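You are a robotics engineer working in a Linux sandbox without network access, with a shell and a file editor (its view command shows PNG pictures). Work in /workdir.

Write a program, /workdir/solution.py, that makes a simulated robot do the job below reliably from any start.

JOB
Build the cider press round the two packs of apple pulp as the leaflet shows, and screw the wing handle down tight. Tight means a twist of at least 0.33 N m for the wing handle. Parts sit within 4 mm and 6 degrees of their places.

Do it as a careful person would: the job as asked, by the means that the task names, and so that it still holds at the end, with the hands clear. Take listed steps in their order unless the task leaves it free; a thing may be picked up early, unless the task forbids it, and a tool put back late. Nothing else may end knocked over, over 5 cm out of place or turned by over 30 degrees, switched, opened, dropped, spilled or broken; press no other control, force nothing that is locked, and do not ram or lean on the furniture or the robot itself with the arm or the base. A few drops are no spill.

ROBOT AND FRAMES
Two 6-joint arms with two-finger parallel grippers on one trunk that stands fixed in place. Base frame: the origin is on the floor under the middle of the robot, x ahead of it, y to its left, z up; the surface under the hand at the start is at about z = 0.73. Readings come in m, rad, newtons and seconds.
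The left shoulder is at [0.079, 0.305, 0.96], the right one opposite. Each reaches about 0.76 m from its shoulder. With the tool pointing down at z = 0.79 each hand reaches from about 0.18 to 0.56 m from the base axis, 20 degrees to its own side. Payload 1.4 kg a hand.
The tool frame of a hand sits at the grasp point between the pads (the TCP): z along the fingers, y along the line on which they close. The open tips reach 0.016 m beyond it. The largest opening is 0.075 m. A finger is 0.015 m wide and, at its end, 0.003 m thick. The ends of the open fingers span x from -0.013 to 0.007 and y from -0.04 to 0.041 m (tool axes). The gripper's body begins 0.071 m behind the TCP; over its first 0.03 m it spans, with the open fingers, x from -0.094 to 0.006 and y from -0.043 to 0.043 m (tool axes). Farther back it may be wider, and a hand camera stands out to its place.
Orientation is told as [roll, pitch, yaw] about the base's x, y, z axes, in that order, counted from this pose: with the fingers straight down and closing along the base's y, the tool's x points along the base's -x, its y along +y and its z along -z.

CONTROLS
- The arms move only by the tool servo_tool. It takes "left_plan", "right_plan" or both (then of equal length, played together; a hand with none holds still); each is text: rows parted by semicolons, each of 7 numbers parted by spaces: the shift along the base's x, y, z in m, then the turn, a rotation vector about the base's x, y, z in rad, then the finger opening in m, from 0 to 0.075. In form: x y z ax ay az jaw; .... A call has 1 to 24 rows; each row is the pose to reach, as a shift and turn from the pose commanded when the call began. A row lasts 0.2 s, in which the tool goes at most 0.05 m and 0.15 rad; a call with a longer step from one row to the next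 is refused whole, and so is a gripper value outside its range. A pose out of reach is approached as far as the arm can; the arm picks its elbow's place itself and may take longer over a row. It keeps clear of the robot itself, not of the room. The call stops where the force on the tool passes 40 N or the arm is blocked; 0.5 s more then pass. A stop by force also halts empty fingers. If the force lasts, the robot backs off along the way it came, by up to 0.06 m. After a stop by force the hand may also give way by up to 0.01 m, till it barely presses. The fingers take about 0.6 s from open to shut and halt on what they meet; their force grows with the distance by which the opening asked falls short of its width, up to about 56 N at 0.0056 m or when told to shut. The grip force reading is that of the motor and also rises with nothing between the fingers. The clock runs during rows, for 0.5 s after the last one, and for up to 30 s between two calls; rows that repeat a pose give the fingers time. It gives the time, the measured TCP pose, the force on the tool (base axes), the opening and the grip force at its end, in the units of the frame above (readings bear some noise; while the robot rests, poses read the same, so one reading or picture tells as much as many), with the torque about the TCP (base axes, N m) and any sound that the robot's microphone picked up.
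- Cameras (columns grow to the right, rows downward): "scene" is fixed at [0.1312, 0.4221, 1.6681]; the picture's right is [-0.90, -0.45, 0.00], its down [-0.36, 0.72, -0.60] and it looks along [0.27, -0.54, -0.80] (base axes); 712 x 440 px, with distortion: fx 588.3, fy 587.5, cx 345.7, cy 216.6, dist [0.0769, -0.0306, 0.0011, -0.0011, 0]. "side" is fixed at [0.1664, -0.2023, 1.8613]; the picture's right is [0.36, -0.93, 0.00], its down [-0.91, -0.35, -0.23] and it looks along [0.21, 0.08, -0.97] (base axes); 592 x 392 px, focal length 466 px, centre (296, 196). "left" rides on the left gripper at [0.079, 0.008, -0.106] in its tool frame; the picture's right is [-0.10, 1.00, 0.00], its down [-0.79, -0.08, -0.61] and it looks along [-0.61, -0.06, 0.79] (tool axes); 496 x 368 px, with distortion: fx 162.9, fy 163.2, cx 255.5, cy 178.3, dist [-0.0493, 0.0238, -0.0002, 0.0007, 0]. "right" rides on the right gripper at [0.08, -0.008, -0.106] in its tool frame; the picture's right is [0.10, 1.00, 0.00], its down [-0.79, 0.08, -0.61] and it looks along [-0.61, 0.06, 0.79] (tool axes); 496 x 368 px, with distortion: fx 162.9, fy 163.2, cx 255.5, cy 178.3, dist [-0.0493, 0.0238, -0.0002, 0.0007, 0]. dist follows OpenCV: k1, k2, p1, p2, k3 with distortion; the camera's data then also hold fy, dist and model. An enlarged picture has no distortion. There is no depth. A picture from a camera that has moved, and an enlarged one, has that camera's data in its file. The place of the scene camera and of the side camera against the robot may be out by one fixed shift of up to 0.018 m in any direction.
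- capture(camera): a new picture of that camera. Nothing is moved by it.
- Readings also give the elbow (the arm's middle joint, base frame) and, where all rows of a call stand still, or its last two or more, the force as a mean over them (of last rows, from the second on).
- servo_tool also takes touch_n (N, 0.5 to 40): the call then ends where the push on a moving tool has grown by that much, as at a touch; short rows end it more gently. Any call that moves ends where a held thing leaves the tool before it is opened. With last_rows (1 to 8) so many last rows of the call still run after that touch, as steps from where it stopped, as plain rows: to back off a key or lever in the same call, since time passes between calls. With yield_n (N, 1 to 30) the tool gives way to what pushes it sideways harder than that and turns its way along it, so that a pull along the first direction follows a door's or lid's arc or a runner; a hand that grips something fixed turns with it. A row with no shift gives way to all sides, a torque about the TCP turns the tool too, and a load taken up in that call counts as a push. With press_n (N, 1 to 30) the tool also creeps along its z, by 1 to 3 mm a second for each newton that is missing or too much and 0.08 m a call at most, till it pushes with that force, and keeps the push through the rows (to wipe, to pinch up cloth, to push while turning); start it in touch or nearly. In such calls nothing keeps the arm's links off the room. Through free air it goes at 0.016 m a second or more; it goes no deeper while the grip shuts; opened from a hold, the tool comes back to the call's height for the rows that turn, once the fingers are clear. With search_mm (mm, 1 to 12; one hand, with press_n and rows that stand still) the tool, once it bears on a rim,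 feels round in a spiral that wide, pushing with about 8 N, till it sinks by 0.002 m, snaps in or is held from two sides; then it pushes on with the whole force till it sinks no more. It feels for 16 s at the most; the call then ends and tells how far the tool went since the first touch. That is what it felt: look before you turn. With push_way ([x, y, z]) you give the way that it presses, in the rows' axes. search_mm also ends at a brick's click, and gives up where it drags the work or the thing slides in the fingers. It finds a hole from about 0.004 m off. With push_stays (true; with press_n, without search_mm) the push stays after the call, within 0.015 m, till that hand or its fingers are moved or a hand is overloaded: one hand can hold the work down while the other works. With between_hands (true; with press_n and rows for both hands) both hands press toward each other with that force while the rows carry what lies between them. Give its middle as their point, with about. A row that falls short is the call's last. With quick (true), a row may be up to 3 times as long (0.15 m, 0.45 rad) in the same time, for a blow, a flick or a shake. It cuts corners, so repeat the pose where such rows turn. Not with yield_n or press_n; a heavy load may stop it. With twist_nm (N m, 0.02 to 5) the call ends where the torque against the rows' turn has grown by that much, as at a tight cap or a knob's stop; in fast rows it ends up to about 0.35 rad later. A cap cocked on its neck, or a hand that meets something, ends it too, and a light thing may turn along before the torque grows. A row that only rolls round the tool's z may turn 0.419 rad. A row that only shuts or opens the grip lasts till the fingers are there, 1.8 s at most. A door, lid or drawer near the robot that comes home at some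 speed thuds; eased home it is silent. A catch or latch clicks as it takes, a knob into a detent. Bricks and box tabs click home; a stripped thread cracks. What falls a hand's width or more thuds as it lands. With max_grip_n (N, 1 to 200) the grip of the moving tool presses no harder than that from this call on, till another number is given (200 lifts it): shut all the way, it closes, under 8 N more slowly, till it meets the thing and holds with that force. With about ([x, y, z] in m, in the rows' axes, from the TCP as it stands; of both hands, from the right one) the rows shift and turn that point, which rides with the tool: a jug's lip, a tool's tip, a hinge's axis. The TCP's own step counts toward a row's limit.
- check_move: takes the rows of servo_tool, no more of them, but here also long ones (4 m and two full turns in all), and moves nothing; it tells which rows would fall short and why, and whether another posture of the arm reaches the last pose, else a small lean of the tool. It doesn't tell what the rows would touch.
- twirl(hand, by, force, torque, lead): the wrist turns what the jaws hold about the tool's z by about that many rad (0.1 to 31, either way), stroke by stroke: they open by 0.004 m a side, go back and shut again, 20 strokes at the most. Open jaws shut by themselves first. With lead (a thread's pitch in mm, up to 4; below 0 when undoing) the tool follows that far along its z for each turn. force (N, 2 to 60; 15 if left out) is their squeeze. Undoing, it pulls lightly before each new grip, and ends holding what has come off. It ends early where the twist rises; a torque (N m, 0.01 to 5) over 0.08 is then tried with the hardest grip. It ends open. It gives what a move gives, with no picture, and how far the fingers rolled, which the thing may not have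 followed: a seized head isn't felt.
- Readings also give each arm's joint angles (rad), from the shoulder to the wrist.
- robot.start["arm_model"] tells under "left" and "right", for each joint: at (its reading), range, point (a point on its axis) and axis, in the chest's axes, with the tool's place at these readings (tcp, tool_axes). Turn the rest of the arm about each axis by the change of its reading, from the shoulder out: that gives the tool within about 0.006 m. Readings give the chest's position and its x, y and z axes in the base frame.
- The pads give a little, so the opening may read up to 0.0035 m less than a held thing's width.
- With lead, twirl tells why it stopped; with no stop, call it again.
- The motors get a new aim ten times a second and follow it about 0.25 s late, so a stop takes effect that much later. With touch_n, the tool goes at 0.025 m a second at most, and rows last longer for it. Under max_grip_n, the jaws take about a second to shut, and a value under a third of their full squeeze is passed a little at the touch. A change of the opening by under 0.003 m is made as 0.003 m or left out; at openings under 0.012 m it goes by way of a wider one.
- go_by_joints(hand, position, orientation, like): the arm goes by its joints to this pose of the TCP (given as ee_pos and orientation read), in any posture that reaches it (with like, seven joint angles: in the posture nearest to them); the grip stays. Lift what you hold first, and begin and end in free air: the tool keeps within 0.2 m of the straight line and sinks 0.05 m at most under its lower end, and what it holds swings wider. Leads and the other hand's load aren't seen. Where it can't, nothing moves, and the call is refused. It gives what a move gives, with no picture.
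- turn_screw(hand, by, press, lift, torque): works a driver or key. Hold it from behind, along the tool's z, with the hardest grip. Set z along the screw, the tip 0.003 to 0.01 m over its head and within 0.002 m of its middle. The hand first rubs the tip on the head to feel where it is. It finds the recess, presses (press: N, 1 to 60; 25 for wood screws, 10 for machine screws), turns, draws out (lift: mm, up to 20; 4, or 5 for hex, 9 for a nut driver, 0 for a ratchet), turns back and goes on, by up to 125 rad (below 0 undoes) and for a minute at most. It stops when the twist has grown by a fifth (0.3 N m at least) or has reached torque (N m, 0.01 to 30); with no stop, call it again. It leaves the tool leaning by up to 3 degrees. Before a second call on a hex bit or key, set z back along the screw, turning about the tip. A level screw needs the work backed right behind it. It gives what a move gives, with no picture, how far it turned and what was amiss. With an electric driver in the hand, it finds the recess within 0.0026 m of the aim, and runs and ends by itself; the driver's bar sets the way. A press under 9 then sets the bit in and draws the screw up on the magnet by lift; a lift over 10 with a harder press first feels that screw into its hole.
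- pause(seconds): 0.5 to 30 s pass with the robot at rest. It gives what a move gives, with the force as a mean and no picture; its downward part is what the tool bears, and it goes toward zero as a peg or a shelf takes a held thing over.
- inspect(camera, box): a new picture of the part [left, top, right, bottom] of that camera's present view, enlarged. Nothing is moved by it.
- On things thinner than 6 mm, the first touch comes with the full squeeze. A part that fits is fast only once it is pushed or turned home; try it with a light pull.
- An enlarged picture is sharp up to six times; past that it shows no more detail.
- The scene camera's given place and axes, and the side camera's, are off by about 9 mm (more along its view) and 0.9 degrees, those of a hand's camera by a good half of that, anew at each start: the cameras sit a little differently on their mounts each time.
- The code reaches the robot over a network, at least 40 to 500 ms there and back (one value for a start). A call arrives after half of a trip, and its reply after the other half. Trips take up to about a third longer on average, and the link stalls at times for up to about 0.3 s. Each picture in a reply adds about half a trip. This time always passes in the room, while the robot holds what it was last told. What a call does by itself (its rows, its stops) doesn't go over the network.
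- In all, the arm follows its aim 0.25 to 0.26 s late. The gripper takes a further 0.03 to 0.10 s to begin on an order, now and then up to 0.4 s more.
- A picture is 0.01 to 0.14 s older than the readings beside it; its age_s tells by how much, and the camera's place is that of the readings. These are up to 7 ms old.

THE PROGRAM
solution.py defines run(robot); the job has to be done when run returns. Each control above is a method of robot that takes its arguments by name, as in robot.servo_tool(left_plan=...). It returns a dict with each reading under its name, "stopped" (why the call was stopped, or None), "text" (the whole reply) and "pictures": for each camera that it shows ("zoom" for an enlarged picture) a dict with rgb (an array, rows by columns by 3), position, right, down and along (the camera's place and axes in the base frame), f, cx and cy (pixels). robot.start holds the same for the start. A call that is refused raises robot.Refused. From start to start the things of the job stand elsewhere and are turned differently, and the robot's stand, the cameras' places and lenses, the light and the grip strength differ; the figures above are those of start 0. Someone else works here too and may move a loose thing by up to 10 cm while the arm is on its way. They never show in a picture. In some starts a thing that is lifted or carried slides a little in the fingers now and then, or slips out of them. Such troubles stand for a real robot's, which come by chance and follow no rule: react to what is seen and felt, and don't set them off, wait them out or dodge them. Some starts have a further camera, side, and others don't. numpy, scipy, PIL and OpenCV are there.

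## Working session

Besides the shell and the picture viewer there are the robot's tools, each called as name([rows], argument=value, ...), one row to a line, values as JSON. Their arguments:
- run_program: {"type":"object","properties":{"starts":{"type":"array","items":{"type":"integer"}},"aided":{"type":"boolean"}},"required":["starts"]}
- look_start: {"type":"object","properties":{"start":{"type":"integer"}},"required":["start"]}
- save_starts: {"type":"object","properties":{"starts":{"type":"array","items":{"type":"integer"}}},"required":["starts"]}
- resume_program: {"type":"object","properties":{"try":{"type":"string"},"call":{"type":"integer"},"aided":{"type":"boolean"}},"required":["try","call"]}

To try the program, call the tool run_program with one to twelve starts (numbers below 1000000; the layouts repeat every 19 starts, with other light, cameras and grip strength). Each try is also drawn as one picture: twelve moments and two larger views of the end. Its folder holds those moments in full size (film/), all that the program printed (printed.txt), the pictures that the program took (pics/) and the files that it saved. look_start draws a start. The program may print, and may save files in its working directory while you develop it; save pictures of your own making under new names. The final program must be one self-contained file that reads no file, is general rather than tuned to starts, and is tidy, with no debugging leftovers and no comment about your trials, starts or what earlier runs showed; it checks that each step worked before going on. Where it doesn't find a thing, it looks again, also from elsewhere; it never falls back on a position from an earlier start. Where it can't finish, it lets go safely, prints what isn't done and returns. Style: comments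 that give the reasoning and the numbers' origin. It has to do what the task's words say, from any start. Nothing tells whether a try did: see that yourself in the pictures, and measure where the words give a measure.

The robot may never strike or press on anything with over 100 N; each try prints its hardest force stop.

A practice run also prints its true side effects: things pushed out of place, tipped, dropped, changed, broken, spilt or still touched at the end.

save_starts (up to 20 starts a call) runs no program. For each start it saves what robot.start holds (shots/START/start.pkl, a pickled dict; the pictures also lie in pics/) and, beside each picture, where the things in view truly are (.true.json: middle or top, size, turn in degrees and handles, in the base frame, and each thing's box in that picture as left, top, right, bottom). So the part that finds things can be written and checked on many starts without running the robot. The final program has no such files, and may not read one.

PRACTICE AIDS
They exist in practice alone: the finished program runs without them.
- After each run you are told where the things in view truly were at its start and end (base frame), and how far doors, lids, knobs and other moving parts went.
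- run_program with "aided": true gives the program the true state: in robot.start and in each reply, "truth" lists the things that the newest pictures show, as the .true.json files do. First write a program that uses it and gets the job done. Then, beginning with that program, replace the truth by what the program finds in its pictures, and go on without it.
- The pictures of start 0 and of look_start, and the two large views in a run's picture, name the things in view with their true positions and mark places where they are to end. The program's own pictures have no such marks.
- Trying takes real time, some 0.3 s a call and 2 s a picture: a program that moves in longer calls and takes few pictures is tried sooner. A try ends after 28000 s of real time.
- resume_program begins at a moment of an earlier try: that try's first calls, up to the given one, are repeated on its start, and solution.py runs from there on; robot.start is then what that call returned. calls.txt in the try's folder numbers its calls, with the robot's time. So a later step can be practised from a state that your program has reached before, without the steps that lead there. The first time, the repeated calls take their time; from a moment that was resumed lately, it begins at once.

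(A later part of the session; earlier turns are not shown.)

```bash
cd /workdir && ls && wc -l src/*.py && cat mk.sh && ls runs | tail -30
```

```text
__pycache__
count.txt
devlib.py
exp
fake.py
lg
mk.sh
mont.py
pics
replay.py
resume.txt
runs
scenes
shots
solution.py
src
start0
tr.py
   120 src/a_geom.py
    80 src/b_kin.py
   207 src/c_shape.py
    88 src/d_view.py
   242 src/e_parts.py
   111 src/f_belief.py
   222 src/g_arm.py
   141 src/h_sight.py
   200 src/i_cell.py
   152 src/j_route.py
   316 src/k_find.py
   311 src/l_plan.py
    89 src/l_tip.py
   294 src/m_work.py
   162 src/n_wing.py
    32 src/z_job.py
  2767 total
#!/bin/bash
# mk.sh exp/eX.py : development build ; mk.sh final : the real thing
cd /workdir
if [ "$1" = final ]; then cat src/*.py > solution.py; else cat src/*.py exp/dev.py exp/wbase.py "$@" > solution.py; fi
python3 -m py_compile solution.py
027_start28
027_start29
027_start30
027_start31
027_start32
028_start20
029_start4
030_start4
031_start4
032_start0
032_start15
032_start17
032_start18
032_start4
032_start7
033_start0
034_start23
034_start33
034_start35
034_start37
034_start38
034_start41
035_start23
036_start23
037_start38
038_start33
039_start1
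039_start2
039_start3
039_start5
```

```bash
cd /workdir && cat src/a_geom.py src/b_kin.py src/c_shape.py src/d_view.py
```

```text
import contextlib
import copy
import heapq
import itertools
import math

import cv2
import numpy as np
from scipy.linalg import block_diag
from scipy.spatial.transform import Rotation

UP = np.array([0.0, 0.0, 1.0])
TOOL_DOWN = np.diag([-1.0, 1.0, -1.0])    # tool axes at roll = pitch = yaw = 0
DEG = math.pi / 180


def rot(v):
    """Rotation matrix of a rotation vector."""
    return cv2.Rodrigues(np.asarray(v, float).reshape(3, 1))[0]


def rotvec(R):
    return Rotation.from_matrix(R).as_rotvec()


def rx(a):
    return rot([a, 0, 0])


def ry(a):
    return rot([0, a, 0])


def rz(a):
    return rot([0, 0, a])


def pose(R=None, p=(0, 0, 0)):
    T = np.eye(4)
    if R is not None:
        T[:3, :3] = R
    T[:3, 3] = p
    return T


def inv(T):
    out = T.copy()
    out[..., :3, :3] = np.swapaxes(T[..., :3, :3], -1, -2)
    out[..., :3, 3] = -np.einsum("...ji,...j->...i", T[..., :3, :3], T[..., :3, 3])
    return out


def apply(T, pts):
    """Points moved by one pose, or by each of a stack of poses."""
    shift = T[:3, 3] if T.ndim == 2 else T[:, None, :3, 3]
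    return np.asarray(pts, float) @ np.swapaxes(T[..., :3, :3], -1, -2) + shift


def nudged(T, twist):
    """T shifted and turned by a small twist along and about its own axes."""
    return T @ pose(rot(twist[3:]), twist[:3])


def twist_of(T):
    return np.r_[T[:3, 3], rotvec(T[:3, :3])]


def adjoint(T):
    """Carries a twist from the frame T into the outer frame."""
    A = np.zeros((6, 6))
    A[:3, :3] = A[3:, 3:] = T[:3, :3]
    A[:3, 3:] = np.cross(T[:3, 3], T[:3, :3].T).T
    return A


def turned(T, v, about):
    """T turned by the rotation vector v (outer axes) about the point `about`."""
    R = rot(v)
    return pose(R @ T[:3, :3], R @ (T[:3, 3] - about) + about)


def blend(A, B, s):
    v = rotvec(B[:3, :3] @ A[:3, :3].T)
    return pose(rot(v * s) @ A[:3, :3], A[:3, 3] + s * (B[:3, 3] - A[:3, 3]))


def gap(A, B):
    """Shift and turn (outer axes) that lead from pose A to pose B."""
    return B[:3, 3] - A[:3, 3], rotvec(B[:3, :3] @ A[:3, :3].T)


def unit(v):
    v = np.asarray(v, float)
    return v / (np.linalg.norm(v) + 1e-12)


def norm(v):
    return float(np.linalg.norm(v))


def wrap(a, period=2 * math.pi):
    return (a + period / 2) % period - period / 2


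def yaw_of(T):
    return math.atan2(T[1, 0] - T[0, 1], T[0, 0] + T[1, 1])


def tilt_of(T):
    return math.acos(min(1.0, max(-1.0, T[2, 2])))


def shifted(T, shifts):
    """Copies of the pose or poses T, moved by `shifts` (outer axes)."""
    shifts = np.asarray(shifts, float)
    out = np.broadcast_to(T, np.broadcast_shapes(T.shape[:-2], shifts.shape[:-1]) + (4, 4)).copy()
    out[..., :3, 3] += shifts
    return out




# ---------------------------------------------------------------- kinematics
# Link lengths from robot.start["arm_model"], turned back to the posture with an
# upright upper arm and the tool straight down. Joint angles are counted from
# that posture and have the same sense on both arms: swivel, shoulder, elbow,
# wrist pitch, wrist yaw, roll.
SWIVEL_X, SWIVEL_Y, SHOULDER_OUT, SHOULDER_Z = 0.06, 0.3, 0.02, 0.96
UPPER, FORE, FORE_UP = 0.264, 0.245, 0.06
WRIST, TOOL_LEN, TOOL_OFF = 0.074, 0.1663, 0.044
FORE_LEN, FORE_ANGLE = math.hypot(FORE, FORE_UP), math.atan2(FORE_UP, FORE)
Q_LOW = np.array([-2.58, -1.535, -1.32, -3.106, -1.535, -2.059])
Q_HIGH = np.array([2.58, 2.059, 1.483, -0.035, 1.535, 2.059])
JOINT_AXES = [2, 1, 1, 1, 0, 2]
LINKS = [(SHOULDER_OUT, 0, 0), (0, 0, UPPER), (FORE, 0, FORE_UP), (0, 0, -WRIST), (0, 0, 0), (-TOOL_OFF, 0, -TOOL_LEN)]
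SIDE = {"left": 1, "right": -1}


def joints_of(hand, reading):
    s, h = SIDE[hand], math.pi / 2
    a = reading
    return np.array([-s * a[0], a[1], a[3] - h, a[4] - h, s * (a[5] - h), s * a[6]])


def links(hand, q):
    """Frames [..., 7, 4, 4] of the six joints, each after its turn, and of the tool."""
    q = np.asarray(q, float)
    T = pose(None, [SWIVEL_X, SIDE[hand] * SWIVEL_Y, SHOULDER_Z])
    frames = []
    for n, (k, link) in enumerate(zip(JOINT_AXES, LINKS)):
        i, j = (k + 1) % 3, (k + 2) % 3
        turn = np.tile(np.eye(4), q.shape[:-1] + (1, 1))
        turn[..., i, i] = turn[..., j, j] = np.cos(q[..., n])
        turn[..., j, i], turn[..., i, j] = np.sin(q[..., n]), -np.sin(q[..., n])
        frames.append(T @ turn)
        T = frames[-1] @ pose(None, link)
    return np.stack(frames + [T @ pose(TOOL_DOWN)], -3)


def fk(hand, q):
    return links(hand, q)[..., 6, :, :]


def joint_twists(hand, q):
    """The twist (base frame, about its origin) of the tool for a unit turn of each joint, as columns."""
    frames = links(hand, q)
    axes = frames[np.arange(6), :3, JOINT_AXES]
    return np.c_[np.cross(frames[:6, :3, 3], axes), axes].T


def ik(hand, T, bias=np.zeros(6)):
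    """Joint angles (elbow up) for tool poses T[..., 4, 4], and the reserve of each.

    The reserve is the smallest distance to a joint's limit or to the stretched
    elbow, in rad; it is negative for a pose out of reach. The limits hold for
    the motors' readings, which are short of the true angles by `bias`.
    """
    x, z, p = T[..., :3, 0], T[..., :3, 2], T[..., :3, 3]
    w = p - TOOL_OFF * x - TOOL_LEN * z
    dx, dy = w[..., 0] - SWIVEL_X, w[..., 1] - SIDE[hand] * SWIVEL_Y
    swivel = np.arctan2(dy, dx)
    c, s = np.cos(swivel), np.sin(swivel)
    zu, zv = c * z[..., 0] + s * z[..., 1], c * z[..., 1] - s * z[..., 0]
    pitch = np.arctan2(-zu, -z[..., 2])
    yaw = np.arcsin(np.clip(zv, -1, 1))
    u = np.hypot(dx, dy) - SHOULDER_OUT + WRIST * np.sin(pitch)
    h = w[..., 2] - SHOULDER_Z + WRIST * np.cos(pitch)
    span = np.hypot(u, h)
    bend = np.arccos(np.clip((span ** 2 - UPPER ** 2 - FORE_LEN ** 2) / (2 * UPPER * FORE_LEN), -1, 1))
    shoulder = np.arctan2(u, h) - np.arctan2(FORE_LEN * np.sin(bend), UPPER + FORE_LEN * np.cos(bend))
    elbow = bend - (math.pi / 2 - FORE_ANGLE)
    xu, xv = c * x[..., 0] + s * x[..., 1], c * x[..., 1] - s * x[..., 0]
    ahead = np.cos(pitch) * xu - np.sin(pitch) * x[..., 2]
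    above = np.sin(pitch) * xu + np.cos(pitch) * x[..., 2]
    roll = np.arctan2(-(np.cos(yaw) * xv + np.sin(yaw) * above), -ahead)
    q = np.stack([swivel, shoulder, elbow, pitch - shoulder - elbow, yaw, roll], -1)
    reserve = np.minimum(q - bias - Q_LOW, Q_HIGH - q + bias).min(-1)
    reserve = np.minimum(reserve, bend - bias[2] - 0.25 - 10 * np.maximum(span - UPPER - FORE_LEN, 0))
    # With the wrist near the swivel's axis the joints wander.
    return q, np.minimum(reserve, 4 * (np.hypot(dx, dy) - 0.09))


# -------------------------------------------------------------------- shapes
class Convex:
    """The points with normals @ x <= offsets, and within `radius` of an upright axis if given."""

    def __init__(self, normals, offsets, radius=None, centre=(0, 0)):
        self.normals, self.offsets = np.array(normals, float), np.array(offsets, float)
        self.radius, self.centre = radius, np.array(centre, float)

    def span(self, origin, rays):
        """Where the rays origin + t * rays go in and come out."""
        along = rays @ self.normals.T
        along = np.where(np.abs(along) < 1e-12, 1e-12, along)
        t = (self.offsets - self.normals @ origin) / along
        enter, leave = np.where(along < 0, t, -1e9).max(1), np.where(along > 0, t, 1e9).min(1)
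        if self.radius:
            o, d = origin[:2] - self.centre, rays[:, :2]
            a, b = (d * d).sum(1) + 1e-15, d @ o
            root = np.sqrt(np.maximum(b * b - a * (o @ o - self.radius ** 2), 0))
            enter, leave = np.maximum(enter, (-b - root) / a), np.minimum(leave, (-b + root) / a)
        return enter, leave

    def distance(self, pts):
        """Signed distance of points, a lower bound near the corners."""
        d = (pts @ self.normals.T - self.offsets).max(-1)
        if self.radius:
            d = np.maximum(d, np.linalg.norm(pts[..., :2] - self.centre, axis=-1) - self.radius)
        return d


def slab(z0, z1, radius=None, centre=(0, 0)):
    return Convex([-UP, UP], [-z0, z1], radius, centre)


def oblong(x0, x1, y0, y1, yaw=0.0):
    return np.array([[x0, y0], [x1, y0], [x1, y1], [x0, y1]]) @ rz(yaw)[:2, :2].T


def bow(radius, flat, z, facets):
    """Corners of the part of a circle beyond x = flat."""
    a = np.linspace(-1, 1, facets + 1) * math.acos(flat / radius)
    return np.c_[radius * np.cos(a), radius * np.sin(a), np.full(len(a), z)]


class Shape:
    """A part as solids (each less an optional hollow) and as samples of its edges.

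    An edge sample is a row of: point, tangent, the normals of its two faces,
    the radius to which the edge is rounded, the number of its stretch, and how it
    shows: 0 always, 1 only as a contour, 2 never.
    """

    def __init__(self, step=0.002):
        self.step = step
        self.solids, self.barrels, self.edges = [], [], np.zeros((0, 15))

    def add_edge(self, pts, tangent, n1, n2, bevel, soft=0):
        rows = np.zeros((len(pts), 15))
        rows[:, 0:3], rows[:, 3:6], rows[:, 6:9], rows[:, 9:12] = pts, tangent, n1, n2
        # Samples share a number, and so their errors, in stretches of about 20 mm.
        stretch = np.arange(len(pts)) * max(1, round(len(pts) * self.step / 0.02)) // len(pts)
        rows[:, 12], rows[:, 13], rows[:, 14] = bevel, len(self.edges) + stretch, soft
        self.edges = np.vstack([self.edges, rows])

    def line(self, a, b, n1, n2, bevel=0.0, soft=0):
        a, b = np.array(a, float), np.array(b, float)
        n = max(1, int(norm(b - a) / self.step + 0.137))
        self.add_edge(a + np.outer((np.arange(n) + 0.5) / n, b - a), unit(b - a), n1, n2, bevel, soft)

    def arc(self, radius, z, face, side=1, bevel=0.0, centre=(0, 0)):
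        n = max(16, int(2 * math.pi * radius / self.step + 0.137))
        a = 2 * math.pi * (np.arange(n) + 0.5) / n
        out = np.c_[np.cos(a), np.sin(a), np.zeros(n)]
        self.add_edge(radius * out + [*centre, z], np.cross(UP, out), side * out, face * UP, bevel)

    def walls(self, outline, z0, z1, bevel=0.0, side=1, edges="tbv"):
        """Top, bottom and vertical edges of an upright prism; returns the prism."""
        pts = np.c_[outline, np.zeros(len(outline))]
        normals = [unit(np.cross(b - a, UP)) for a, b in zip(pts, np.roll(pts, -1, 0))]
        for k, (a, b) in enumerate(zip(pts, np.roll(pts, -1, 0))):
            n, before = side * normals[k], side * normals[k - 1]
            if "t" in edges:
                self.line(a + z1 * UP, b + z1 * UP, n, UP, bevel)
            if "b" in edges:
                self.line(a + z0 * UP, b + z0 * UP, n, -UP, bevel)
            if "v" in edges:
                self.line(a + z0 * UP, a + z1 * UP, n, before, bevel)
        return Convex(normals + [-UP, UP], [n @ a for n, a in zip(normals, pts)] + [-z0, z1])

    def prism(self, outline, z0, z1, bevel=0.0, edges="tbv", hollow=None):
        self.solids.append((self.walls(outline, z0, z1, bevel, 1, edges), hollow))

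    def bore(self, radius, z0, z1, bevel=0.0, edges="tb"):
        for key, z, face in (("t", z1, 1), ("b", z0, -1)):
            if key in edges:
                self.arc(radius, z, face, -1, bevel)
        return slab(z0 - 1e-4, z1 + 1e-4, radius)

    def cylinder(self, radius, z0, z1, bevel=0.0, edges="tbv", hollow=None, centre=(0, 0)):
        for key, z, face in (("t", z1, 1), ("b", z0, -1)):
            if key in edges:
                self.arc(radius, z, face, 1, bevel, centre)
        if "v" in edges:
            self.barrels.append((radius, z0 + bevel, z1 - bevel, centre))
        self.solids.append((slab(z0, z1, radius, centre), hollow))

    def loft(self, rings, bevel=0.0, crease=0.8):
        """A convex body through rings of corners (anticlockwise about the way they are stacked).

        Edges whose faces meet at less than `crease` rad count only as contours.
        """
        rings = np.array(rings, float)
        after = np.roll(rings, -1, 1)
        sides = np.cross(after[1:] - rings[:-1], rings[1:] - after[:-1])
        sides /= np.linalg.norm(sides, axis=2, keepdims=True)
        ends = [sign * unit(np.cross(rings[k], after[k]).sum(0)) for sign, k in ((-1, 0), (1, -1))]
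        for i, j in np.ndindex(rings.shape[:2]):
            below = sides[i - 1, j] if i else ends[0]
            above = sides[i, j] if i < len(sides) else ends[1]
            edges = [(after[i, j], below, above)]
            if i < len(sides):
                edges.append((rings[i + 1, j], sides[i, j], sides[i, j - 1]))
            for end, n1, n2 in edges:
                self.line(rings[i, j], end, n1, n2, bevel, n1 @ n2 > math.cos(crease))
        normals = np.vstack([sides.reshape(-1, 3), ends])
        self.solids.append((Convex(normals, (rings.reshape(-1, 3) @ normals.T).max(0)), None))

    def done(self):
        """Work out the bounding box and the points by which contact is tested."""
        pts = [self.edges[:, :3]]
        for radius, z0, z1, centre in self.barrels:
            n = max(6, int(2 * math.pi * radius / 0.012))
            a, z = np.meshgrid(2 * math.pi * np.arange(n) / n, np.arange(z0, z1, 0.005))
            pts.append(np.c_[radius * np.cos(a.ravel()) + centre[0], radius * np.sin(a.ravel()) + centre[1], z.ravel()])
        pts = np.vstack(pts)
        self.low, self.high = pts.min(0), pts.max(0)
        self.middle, self.radius = (self.low + self.high) / 2, norm(self.high - self.low) / 2
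        self.corners = np.array([np.where(k, self.high, self.low) for k in np.ndindex(2, 2, 2)])
        self.points = pts[np.unique(np.round(pts / max(0.004, self.step)), axis=0, return_index=True)[1]]
        return self

    def outline(self, eye):
        """The edge samples that face the eye: points, tangents, edge numbers, the points before rounding."""
        e = self.edges
        ray = e[:, :3] - eye
        front1, front2 = (ray * e[:, 6:9]).sum(1) < 0, (ray * e[:, 9:12]).sum(1) < 0
        contour = front1 != front2
        # A rounded edge shows its contour, or its highlight, a little inside the sharp corner.
        middle = e[:, 6:9] + e[:, 9:12]
        out = np.where(contour[:, None], np.cross(ray, e[:, 3:6]), middle)
        out *= (np.where((out * middle).sum(1) < 0, -1, 1) / (np.linalg.norm(out, axis=1) + 1e-12))[:, None]
        inset = middle / np.maximum(1 + (e[:, 6:9] * e[:, 9:12]).sum(1), 0.3)[:, None]
        seen = (contour & (e[:, 14] < 2)) | (front1 & (e[:, 14] == 0))
        parts = [np.c_[e[:, :3] + e[:, 12:13] * (out - inset), e[:, 3:6], e[:, 13], e[:, :3]][seen]]
        for k, (radius, z0, z1, centre) in enumerate(self.barrels):
            to_eye = eye[:2] - centre
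            n = max(1, int((z1 - z0) / self.step + 0.137))
            for side in (-1, 1):
                a = math.atan2(to_eye[1], to_eye[0]) + side * math.acos(min(1, radius / (norm(to_eye) + 1e-9)))
                x, y = centre[0] + radius * math.cos(a), centre[1] + radius * math.sin(a)
                rows = np.tile([x, y, 0, 0, 0, 1, -100.0 * (2 * k + 1 + (side > 0)), x, y, 0], (n, 1))
                rows[:, 2] = rows[:, 9] = z0 + (z1 - z0) * (np.arange(n) + 0.5) / n
                parts.append(rows)
        rows = np.vstack(parts)
        return rows[:, :3], rows[:, 3:6], rows[:, 6], rows[:, 7:]

    def depth(self, origin, rays, graze=0.0):
        """First t at which each of the unit rays is inside the part for longer than `graze`."""
        first = np.full(len(rays), 1e9)
        to_middle = self.middle - origin
        near = np.nonzero(to_middle @ to_middle - (rays @ to_middle) ** 2 < self.radius ** 2)[0]
        for solid, hollow in self.solids if len(near) else ():
            enter, leave = solid.span(origin, rays[near])
            enter = np.maximum(enter, 0)
            if hollow is not None:
                h0, h1 = hollow.span(origin, rays[near])
                enter = np.where((h0 <= enter + graze) & (h1 > enter), h1, enter)
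            first[near] = np.where(leave - enter > graze, np.minimum(first[near], enter), first[near])
        return first

    def distance(self, pts):
        d = np.full(pts.shape[:-1], 1e9)
        for solid, hollow in self.solids:
            ds = solid.distance(pts)
            d = np.minimum(d, ds if hollow is None else np.maximum(ds, -hollow.distance(pts)))
        return d


def clearance(a, poses_a, b, poses_b, cap):
    """The gap between two shapes, up to `cap`, for each pair of poses [n, 4, 4] or [4, 4]."""
    a_in_b = (inv(poses_b) @ poses_a).reshape(-1, 4, 4)
    gaps = np.full(len(a_in_b), cap)
    sides = ((a, b, a_in_b), (b, a, inv(a_in_b)))
    near = np.ones(len(gaps), bool)
    for one, other, T in sides:
        box = apply(T, one.corners)
        near &= ((box.min(1) < other.high + cap) & (box.max(1) > other.low - cap)).all(1)
    near = np.nonzero(near)[0]
    for chunk in np.array_split(near, len(near) // 200 + 1) if len(near) else ():
        for one, other, T in sides:
            pts = apply(T[chunk], one.points)
            k, j = np.nonzero(((pts > other.low - cap) & (pts < other.high + cap)).all(2))
            np.minimum.at(gaps, chunk[k], other.distance(pts[k, j]))
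    return gaps




# ------------------------------------------------------------------ pictures
def colour_of(rgb):
    """Brightness and two colour differences, the latter stressed: shading and wood grain change mostly the first."""
    c = np.log(cv2.GaussianBlur(rgb.astype(np.float32), (0, 0), 0.7) + 60) * 1.35
    r, g, b = c[..., 0], c[..., 1], c[..., 2]
    return np.dstack([(r + g + b) / 3, 1.2 * (r - g), 1.2 * (g - b)])


def edge_field(colour):
    """Edge direction as a doubled-angle vector, near 1 long on clear edges; clutter averages out."""
    gx, gy = (cv2.Sobel(colour, cv2.CV_32F, *d, scale=1 / 8) for d in ((1, 0), (0, 1)))
    xx, xy, yy = (gx * gx).sum(2), (gx * gy).sum(2), (gy * gy).sum(2)
    level = xx + yy + 1.5 * cv2.GaussianBlur(xx + yy, (0, 0), 3) + 0.015 ** 2
    return np.dstack([xx - yy, 2 * xy]) / level[..., None]


class View:
    """One picture with its lens, and the edge measures taken from it."""

    def __init__(self, picture):
        self.rgb = np.ascontiguousarray(picture["rgb"])
        self.height, self.width = self.rgb.shape[:2]
        self.focal = np.array([picture["f"], picture.get("fy", picture["f"])], float)
        self.centre = np.array([picture["cx"], picture["cy"]], float)
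        self.dist = np.array(picture.get("dist", np.zeros(5)), float)
        self.corner = 1.2 * ((self.centre / self.focal) ** 2).sum()
        u, _, vt = np.linalg.svd(np.c_[picture["right"], picture["down"], picture["along"]])
        self.given = pose(u @ vt, picture["position"])
        self.colour = colour_of(self.rgb)
        self.fields = {}

    def enlarged(self, box):
        """The lens, without a picture, that an enlargement of `box` would have."""
        lens, zoom = copy.copy(self), self.width / (box[2] - box[0])
        lens.focal, lens.centre = self.focal * zoom, (self.centre - box[:2]) * zoom
        return lens

    def project(self, pts):
        """Pixels of points given in the camera's frame."""
        z = np.maximum(pts[..., 2], 1e-3)
        x, y = np.clip(pts[..., 0] / z, -4, 4), np.clip(pts[..., 1] / z, -4, 4)
        if self.dist.any():
            k1, k2, p1, p2, k3 = self.dist
            r2 = x * x + y * y
            tame = np.minimum(r2, self.corner)
            g = 1 + tame * (k1 + tame * (k2 + tame * k3))
            x, y = x * g + 2 * p1 * x * y + p2 * (r2 + 2 * x * x), y * g + p1 * (r2 + 2 * y * y) + 2 * p2 * x * y
        return np.stack([x, y], -1) * self.focal + self.centre - 0.5

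    def rays(self, pixels):
        """Directions in the camera's frame (z = 1) of pixels."""
        K = np.array([[self.focal[0], 0, self.centre[0] - 0.5], [0, self.focal[1], self.centre[1] - 0.5], [0, 0, 1]])
        xy = cv2.undistortPoints(np.asarray(pixels, float).reshape(-1, 1, 2), K, self.dist).reshape(-1, 2)
        return np.c_[xy, np.ones(len(xy))]

    def inside(self, px, margin=3):
        return ((px[..., 0] > margin) & (px[..., 0] < self.width - 1 - margin)
                & (px[..., 1] > margin) & (px[..., 1] < self.height - 1 - margin))

    def field(self, blur):
        if blur not in self.fields:
            self.fields[blur] = cv2.GaussianBlur(edge_field(self.colour), (0, 0), blur) * math.sqrt(1 + blur ** 2 / 2)
        return self.fields[blur]

    def edge_score(self, px, normals, blur):
        """How well the picture's edges at px[hypothesis, sample] run along the model's."""
        px = px.astype(np.float32)
        out = []
        for k in range(0, len(px), 20000):
            out.append(cv2.remap(self.field(blur), px[k:k + 20000], None, cv2.INTER_LINEAR))
        f = np.concatenate(out)
        nx, ny = normals[..., 0], normals[..., 1]
        return f[..., 0] * (nx * nx - ny * ny) + f[..., 1] * 2 * nx * ny

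    def edges_near(self, px, normals, reach):
        """Offsets (px) and strengths (0..1) of the picture's edges along each normal."""
        steps = np.arange(-reach - 2, reach + 3, dtype=np.float32)
        line = px[:, None] + steps[None, :, None] * normals[:, None]
        tangent = (normals[:, ::-1] * [-1, 1])[:, None]
        profile = sum(cv2.remap(self.colour, (line + t * tangent).astype(np.float32), None, cv2.INTER_LINEAR,
                                borderMode=cv2.BORDER_REPLICATE) for t in (-3, -1.5, 0, 1.5, 3)) / 5
        slope = np.linalg.norm(profile[:, 2:] - profile[:, :-2], axis=2) / 2
        before, here, after = slope[:, :-2], slope[:, 1:-1], slope[:, 2:]
        peak = (here > before) & (here >= after)
        offset = steps[2:-2] + np.clip(0.5 * (after - before) / (2 * here - before - after + 1e-9), -0.5, 0.5)
        return offset, peak * here ** 2 / (here ** 2 + 0.025 ** 2 + 0.15 * slope.max(1, keepdims=True) ** 2)
```

```bash
cd /workdir && cat src/e_parts.py src/f_belief.py
```

```text
# --------------------------------------------------------------------- parts
# All sizes are in metres and come from fitting these outlines to close pictures
# of the parts. Each part's frame has z up as it is fitted in the press, with its
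# origin in the bottom face; round parts, packs and plates have it on their axis.
TABLE_Z, BOARD = 0.73, 0.008
SLOT_R, SLOT_TOP, PAN_FLOOR, SPINDLE_TOP, RAIL_H = 0.0616, 0.047, 0.030, 0.2155, 0.0223
STAVE = np.array([0.011, 0.042, 0.115])
PACK_R, PACK_FLAT, PACK_H = 0.0482, 0.0082, 0.094
HOOP_LIP, HOOP_H, PLATE_H, BLOCK_H, COLLAR_H, WING_H = 0.015, 0.0173, 0.037, 0.024, 0.014, 0.030
PITCH = 0.003    # of the spindle's thread, which is right-handed
GROOVES = (np.arange(4) - 1.5) * 0.055 + 0.0325
RACK_PLACES = [(x, y, BOARD) for x in GROOVES for y in (-0.045, 0.045)]


def pan_shape():
    """The spindle is the z axis, the spout points along -x and the rib runs along y."""
    s = Shape(0.003)
    s.arc(0.1006, 0.0447, 1, -1, 0.001)
    s.cylinder(0.107, 0.0275, 0.0447, 0.001, hollow=slab(PAN_FLOOR, 1, 0.1006))
    s.cylinder(0.0059, PAN_FLOOR, SPINDLE_TOP - 0.004, edges="v")
    s.cylinder(0.0042, SPINDLE_TOP - 0.004, SPINDLE_TOP, edges="t")
    for k in range(8):
        a = (k + 0.5) * math.pi / 4
        slot = s.walls(oblong(0.0563, 0.067, -0.0211, 0.0211, a), PAN_FLOOR, SLOT_TOP + 1e-5, 0.0006, -1, "t")
        s.prism(oblong(0.0526, 0.072, -0.0246, 0.0246, a), PAN_FLOOR, SLOT_TOP, 0.0006, "t", slot)
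    for a in (0, math.pi):
        s.prism(oblong(-0.0044, 0.0044, 0.007, 0.052, a), PAN_FLOOR, 0.0405, 0.0008, "t")
    gutter = s.walls(oblong(-0.14, -0.1, -0.012, 0.012), 0.026, 0.04, 0.0008, -1, "")
    s.prism(oblong(-0.1317, -0.1, -0.0157, 0.0157), 0.022, 0.038, 0.0008, "tbv", gutter)
    for k in range(4):
        a = (k + 0.5) * math.pi / 2
        s.cylinder(0.0135, 0, 0.029, 0, "b", centre=(0.0993 * math.cos(a), 0.0993 * math.sin(a)))
    return s.done()


def box_shape(x0, x1, y0, y1, z0, z1, bevel=0.0, step=0.002):
    s = Shape(step)
    s.prism(oblong(x0, x1, y0, y1), z0, z1, bevel)
    return s.done()


def stave_shape():
    """Both ends are chamfered all round."""
    s, (thick, wide, tall) = Shape(), STAVE * [0.5, 0.5, 1]
    rings = ((0.0016, 0), (0, 0.0032), (0, tall - 0.0032), (0.0016, tall))
    s.loft([np.c_[oblong(cut - thick, thick - cut, cut - wide, wide - cut), [z] * 4] for cut, z in rings], crease=0.3)
    return s.done()


def pack_shape():
    s = Shape(0.003)
    rings = ((0.0025, 0), (0, 0.008), (0, PACK_H - 0.008), (0.0025, PACK_H))
    s.loft([bow(PACK_R - inset, PACK_FLAT + inset, z, 10) for inset, z in rings])
    return s.done()


def hoop_shape():
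    """A skirt that goes round the staves, a lip that rests on them, and two tabs."""
    s = Shape(0.003)
    s.arc(0.0762, 0, -1)
    s.arc(0.0736, HOOP_H, 1)
    s.cylinder(0.0759, 0, HOOP_H, 0.002, "v", slab(-1, 1, 0.0715))
    s.cylinder(0.0736, HOOP_LIP, HOOP_H, 0, "", s.bore(0.0548, HOOP_LIP, HOOP_H, 0.0003))
    for a in (0, math.pi):
        s.prism(oblong(-0.0157, 0.0157, 0.0632, 0.0675, a), HOOP_H, 0.0412, 0.0012)
    return s.done()


def plate_shape():
    s = Shape()
    s.loft([bow(0.0515, 0.0078, z, 12) for z in (0, 0.0132)], 0.0003)
    s.prism(oblong(0.0212, 0.0368, -0.0298, 0.0298), 0.0132, PLATE_H, 0.001)
    return s.done()


def block_shape():
    s = Shape()
    s.prism(oblong(-0.046, 0.046, -0.018, 0.018), 0, BLOCK_H, 0.0003, hollow=s.bore(0.0069, 0, BLOCK_H))
    return s.done()


def collar_shape():
    s = Shape()
    s.cylinder(0.019, 0, COLLAR_H, 0.0007, hollow=s.bore(0.0066, 0, COLLAR_H, 0.0007))
    return s.done()


def wing_shape():
    s = Shape()
    s.cylinder(0.015, 0, WING_H, 0.0007, hollow=s.bore(0.0061, 0, WING_H, 0.0005))
    for a in (0, math.pi):
        s.prism(oblong(-0.0055, 0.0055, 0.012, 0.0485, a), 0.013, WING_H, 0.0025)
    return s.done()


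def board_shape(grooves=(), staves=()):
    """A board, with grooves across x, and with staves that stand in them."""
    s = Shape(0.004)
    s.prism(oblong(-0.15, 0.15, -0.115, 0.115), 0, BOARD, 0.0005)
    for x, side in itertools.product(grooves, (-0.0109, 0.0109)):
        s.prism(oblong(x + side - 0.0046, x + side + 0.0046, -0.0795, 0.0795), BOARD, BOARD + RAIL_H, 0.0005, "tv")
    for x, y, z in staves:
        s.prism(oblong(-0.0055, 0.0055, -0.021, 0.021) + [x, y], z, z + STAVE[2], 0.0015, "tv")
    return s.done()


def leaflet_shape():
    """An A3 card that leans back along x by 31 degrees, with its prop behind it."""
    s = Shape(0.012)
    s.loft([[[0.15, y, 0], [0, y, 0], [0.153, y, 0.2546]] for y in (-0.21, 0.21)])
    s.edges[s.edges[:, 0] > 0.601 * s.edges[:, 2] + 0.001, 14] = 2
    return s.done()


def finger_shape(sides, opening=0.0):
    """The fingers on the given sides (+1, -1) of the tool's y axis."""
    s = Shape()
    # In mm: z, then x of the back and of the front, then the thickness.
    layers = [(-57, -90, 10, 22), (-45, -86, 9.4, 17.8), (-35, -60, 8.7, 14.3), (-24, -37.8, 7.9, 10.3),
              (-12, -27.7, 7, 6.7), (9, -12.1, 5.5, 4.2), (16, -6, 5, 3.2)]
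    for side in sides:
        rings = [np.c_[oblong(back, front, *sorted(side * (np.array([0.5, thick]) + 500 * opening))), [z] * 4] / 1000
                 for z, back, front, thick in layers]
        for pair in zip(rings, rings[1:]):
            s.loft(pair)
    # No edge shows where two layers meet, and near its root the finger is only roughly of this shape.
    x, z, level = s.edges[:, 0], s.edges[:, 2], np.abs(s.edges[:, 5]) < 0.01
    s.edges[(level & (z < 0.015)) | (z < -0.045) | ((z < -0.024) & (x < 0)), 14] = 2
    return s.done()


def palm_shape():
    """The gripper's body and motor, in the tool's frame."""
    s = Shape(0.006)
    s.prism(oblong(-0.092, 0.008, -0.044, 0.044), -0.084, -0.057)
    s.cylinder(0.030, -0.2, -0.084, centre=(-TOOL_OFF, 0))
    return s.done()


def stalk_shape():
    """The hand's camera on its stalk, in the tool's frame."""
    s = Shape(0.006)
    s.prism(oblong(-0.02, 0.066, -0.016, 0.016), -0.125, -0.1)
    s.prism(oblong(0.064, 0.101, -0.024, 0.024), -0.131, -0.092)
    return s.done()


FINGERS, PALM, STALK = {side: finger_shape([side]) for side in (1, -1)}, palm_shape(), stalk_shape()
# Boxes round the upper arm, the forearm and the wrist, each with the joint whose frame it rides in.
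LIMBS = [(1, box_shape(-0.035, 0.035, -0.045, 0.045, 0.04, UPPER + 0.04, step=0.015)),
         (2, box_shape(-0.04, FORE + 0.035, -0.04, 0.04, 0.015, FORE_UP + 0.035, step=0.015)),
         (3, box_shape(-0.04, 0.08, -0.036, 0.036, -WRIST - 0.035, 0.035, step=0.012))]

SHOULDER = Shape(0.01)
SHOULDER.cylinder(0.058, -0.085, 0.04, centre=(0.01, 0))
SHOULDER.done()
# The palm, the camera and the limbs are known less well than the fingers, and count as that much larger.
MARGINS = {PALM: 0.002, STALK: 0.003, **{shape: 0.006 for _, shape in LIMBS}}


def hand_bodies(tool, opening):
    """Shapes and poses of the two fingers, the palm and the camera."""
    across = tool[..., :3, 1] * np.asarray(opening)[..., None] / 2
    return [(FINGERS[side], shifted(tool, side * across)) for side in FINGERS] + [(PALM, tool), (STALK, tool)]


def pinches(points, axis, width, cost=0.0, step=7.5):
    """Grips at `points` that close along `axis`, which is level or upright, coming from every direction round it."""
    grips = []
    for point in np.array(points, float).reshape(-1, 3) / 1000:
        for angle in np.arange(-180, 180, step) * DEG:
            along = rot(np.multiply(axis, angle)) @ ([1, 0, 0] if axis[2] else -UP)
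            # The middle of a pad's flat end lies 6 mm beyond the TCP.
            grips.append((pose(np.c_[np.cross(axis, along), axis, along], point - 0.006 * along), width / 1000, cost))
    return grips


class Kind:
    """A sort of part: its shape, the turns that leave it looking the same, and the ways to hold it.

    `rough` is how closely its outline follows the model, and `flips` tells if it is the same upside down.
    """

    def __init__(self, name, shape, symmetry=1, grips=(), rough=0.0003, flips=False):
        self.name, self.shape, self.rough = name, shape, rough
        self.turns = self.alike = np.array([pose(rz(2 * math.pi * k / symmetry)) for k in range(symmetry)])
        if flips:
            self.alike = np.vstack([self.turns, self.turns @ turned(np.eye(4), [math.pi, 0, 0], shape.middle * UP)])
        if grips:
            tools, widths, costs = map(np.array, zip(*grips))
            gaps = [clearance(body, poses, shape, np.eye(4), 0.003) for body, poses in hand_bodies(tools, widths + 0.006)]
            free = np.min(gaps, 0) > 0.0015
            self.tools, self.widths, self.costs = tools[free], widths[free], costs[free]

    def mistrust(self, tool):
        """Make a grip that has failed, and those within 20 degrees of it, dearer."""
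        self.costs[(self.tools[:, :3, :3] * tool[:3, :3]).sum((1, 2)) > 1 + 2 * math.cos(20 * DEG)] += 0.3


def part_kinds():
    """Points are in mm in the part's frame; a grip costs more the less firmly it holds."""
    x, y = np.eye(3)[:2]
    stave, pack, hoop, plate, block, collar, wing = ([] for _ in range(7))
    for z, cost in ((111, 1.0), (106, 0.4), (98, 0.1), (85, 0.1), (65, 0.2), (48, 0.3)):
        stave += pinches([0, 0, z], y, 42, cost + 0.3) + pinches([0, 0, z], x, 11, cost)
        stave += pinches([[0, -12, z], [0, 12, z]], x, 11, cost + 0.3, 15)
    hoop += pinches([0, 65.4, 32], y, 5.3) + pinches([0, 65.4, 32], -y, 5.3)
    for sign in (1, -1):
        for off, width, cost in ((0, 40, 0), (10, 39.7, 0.1), (17, 38.5, 0.4), (23, 37, 1.0)):
            for side in {off, -off}:
                pack += pinches([[8.2 + width / 2, side, z] for z in (84, 74, 55)], sign * x, width, cost)
        for off, cost in ((0, 0), (11, 0.2), (21, 0.5)):
            plate += pinches([[29, side, 28] for side in {off, -off}], sign * x, 15.6, cost)
        plate += pinches([29, 0, 28], sign * y, 59.6, 0.2)
    for off, cost in ((0, 0), (14, 0.2), (28, 0.6)):
        block += pinches([[side, 0, 15] for side in {off, -off}], y, 36, cost)
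    for z, cost in ((10, 0), (12, 0.2), (14, 0.6)):
        collar += pinches([0, 0, z], y, 38, cost)
    for a in range(-40, 41, 10):
        wing += pinches([0, 0, 16], rz(a * DEG) @ x, 30, abs(a) / 50) + pinches([0, 0, 22], rz(a * DEG) @ x, 30, 0.2 + abs(a) / 50)
    wing += pinches([[0, 30, 22], [0, -30, 22]], x, 11, 0.5)
    # The rest are for parts that have fallen over. What lies flat leaves room only for the very fingertips.
    stave += pinches([[side, 0, z] for side in (-9, -6, 6, 9) for z in (95, 70)], y, 42, 1.2, 15)
    for sign in (1, -1):
        block += pinches([[side, up, 12] for side in (-24, 24) for up in (-8, 8)], sign * UP, 24, 1.2, 15)
        collar += pinches([[0, 17, 7], [0, -17, 7]], sign * UP, 14, 1.2, 15)
        wing += pinches([[up, side, 21.5] for side in (-32, 32) for up in (-3, 3)], sign * UP, 17, 1.2)
        # On its round side a pack leaves room under its edge only, so the tips take it aslant to the flat side.
        for slant, side in itertools.product((22, 30), (1, -1)):
            across = rz(side * slant * DEG) @ x
            middle = [39.5, side * 27.6, 0] - 15.65 / across[0] * across + 10 * side * np.cross(UP, across)
            pack += pinches([middle + z * UP for z in (60, 74)], sign * across, 31.3 / across[0] + 1, slant / 15)
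    return {kind.name: kind for kind in (
        Kind("pan", pan_shape()), Kind("leaflet", leaflet_shape(), rough=0.002),
        Kind("board", board_shape(), rough=0.0006), Kind("rack", board_shape(GROOVES), rough=0.0006),
        Kind("full rack", board_shape(GROOVES, RACK_PLACES), rough=0.0008),
        Kind("stave", stave_shape(), 2, stave, flips=True), Kind("pack", pack_shape(), 1, pack, 0.0015, flips=True),
        Kind("hoop", hoop_shape(), 2, hoop), Kind("plate", plate_shape(), 1, plate),
        Kind("block", block_shape(), 2, block, flips=True), Kind("collar", collar_shape(), 24, collar, flips=True),
        Kind("wing", wing_shape(), 2, wing))}


# -------------------------------------------------------------------- belief
class Belief:
    """One Kalman filter over the errors of everything whose pose matters.

    Cameras, arms and things all enrol here. A picture tells how a thing lies
    against a camera; the filter shares the surprise out among them, so the arms
    and cameras get calibrated by the same looks that find the parts.
    """

    def __init__(self):
        self.cov = np.zeros((0, 0))
        self.members = []

    def enrol(self, member, spread):
        start = len(self.cov)
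        self.cov = block_diag(self.cov, np.diag(np.square(spread)))
        self.members.append(member)
        return slice(start, len(self.cov))

    def retire(self, member):
        keep = np.r_[:member.slot.start, member.slot.stop:len(self.cov)]
        self.cov, size = self.cov[np.ix_(keep, keep)], len(self.cov) - len(keep)
        place = self.members.index(member)
        del self.members[place]
        for later in self.members[place:]:
            later.slot = slice(later.slot.start - size, later.slot.stop - size)

    @contextlib.contextmanager
    def trial(self):
        """Whatever is taken in meanwhile is forgotten again."""
        cov, members, states = self.cov.copy(), list(self.members), [dict(vars(member)) for member in self.members]
        yield
        self.cov, self.members = cov, members
        for member, state in zip(members, states):
            vars(member).update(state)

    def relation(self, frame, other):
        """How the twist of `frame` against `other` (None: the base), in its own axes, hangs on the errors."""
        return adjoint(inv(frame.T)) @ (frame.jacobian() - (other.jacobian() if other else 0))

    def spread(self, frame, other):
        H = self.relation(frame, other)
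        return H @ self.cov @ H.T

    def fuse(self, frame, other, seen, info, pull=np.zeros(6)):
        """Take in that `frame` lies at `seen` in `other`; info and pull are the fit's curvature and slope."""
        applied = np.zeros(len(self.cov))
        for _ in range(3):
            H = self.relation(frame, other)
            miss = twist_of(inv(frame.T) @ (other.T if other else np.eye(4)) @ seen)
            PH = self.cov @ H.T
            gain = PH @ np.linalg.inv(np.eye(6) + info @ H @ PH)
            errors = gain @ (info @ (miss + H @ applied) + pull)
            for member in self.members:
                member.correct((errors - applied)[member.slot])
            applied = errors
        self.cov -= gain @ info @ PH.T
        self.cov = (self.cov + self.cov.T) / 2


class Frame:
    """A pose in a parent frame (None: the base), with an uncertain twist in its own axes."""

    def __init__(self, belief, parent, local, spread):
        self.belief, self.parent, self.local = belief, parent, local
        self.slot = belief.enrol(self, spread)

    @property
    def T(self):
        return self.parent.T @ self.local if self.parent else self.local

    def jacobian(self):
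        J = self.parent.jacobian() if self.parent else np.zeros((6, len(self.belief.cov)))
        J[:, self.slot] += adjoint(self.T)
        return J

    def correct(self, errors):
        self.local = nudged(self.local, errors)

    def attach(self, parent):
        """From now on ride with `parent`."""
        H, cov = self.belief.relation(self, parent), self.belief.cov
        self.local = inv(parent.T) @ self.T if parent else self.T
        self.parent = parent
        cov[self.slot] = H @ cov
        cov[:, self.slot] = cov @ H.T

    def relabel(self, turn):
        """Count the frame as turned in a way that leaves the thing looking the same."""
        A, cov = adjoint(inv(turn)), self.belief.cov
        self.local = self.local @ turn
        cov[self.slot] = A @ cov[self.slot]
        cov[:, self.slot] = cov[:, self.slot] @ A.T

    def loosen(self, spread, axes=None):
        """Allow for an unseen shift and turn along and about `axes` (its own if None)."""
        A = np.eye(6) if axes is None else adjoint(inv(self.T) @ axes)
        self.belief.cov[self.slot, self.slot] += A @ np.diag(np.square(spread)) @ A.T

    def reset(self, parent, local, spread, axes=None):
        """Forget what was known, and start anew."""
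        self.parent, self.local = parent, local
        self.belief.cov[self.slot] = self.belief.cov[:, self.slot] = 0
        self.loosen(spread, axes)


def spread6(shift, turn):
    """Six spreads from one or three for the shift (mm) and for the turn (degrees)."""
    return np.r_[np.ones(3) * shift / 1000, np.ones(3) * turn * DEG]
```

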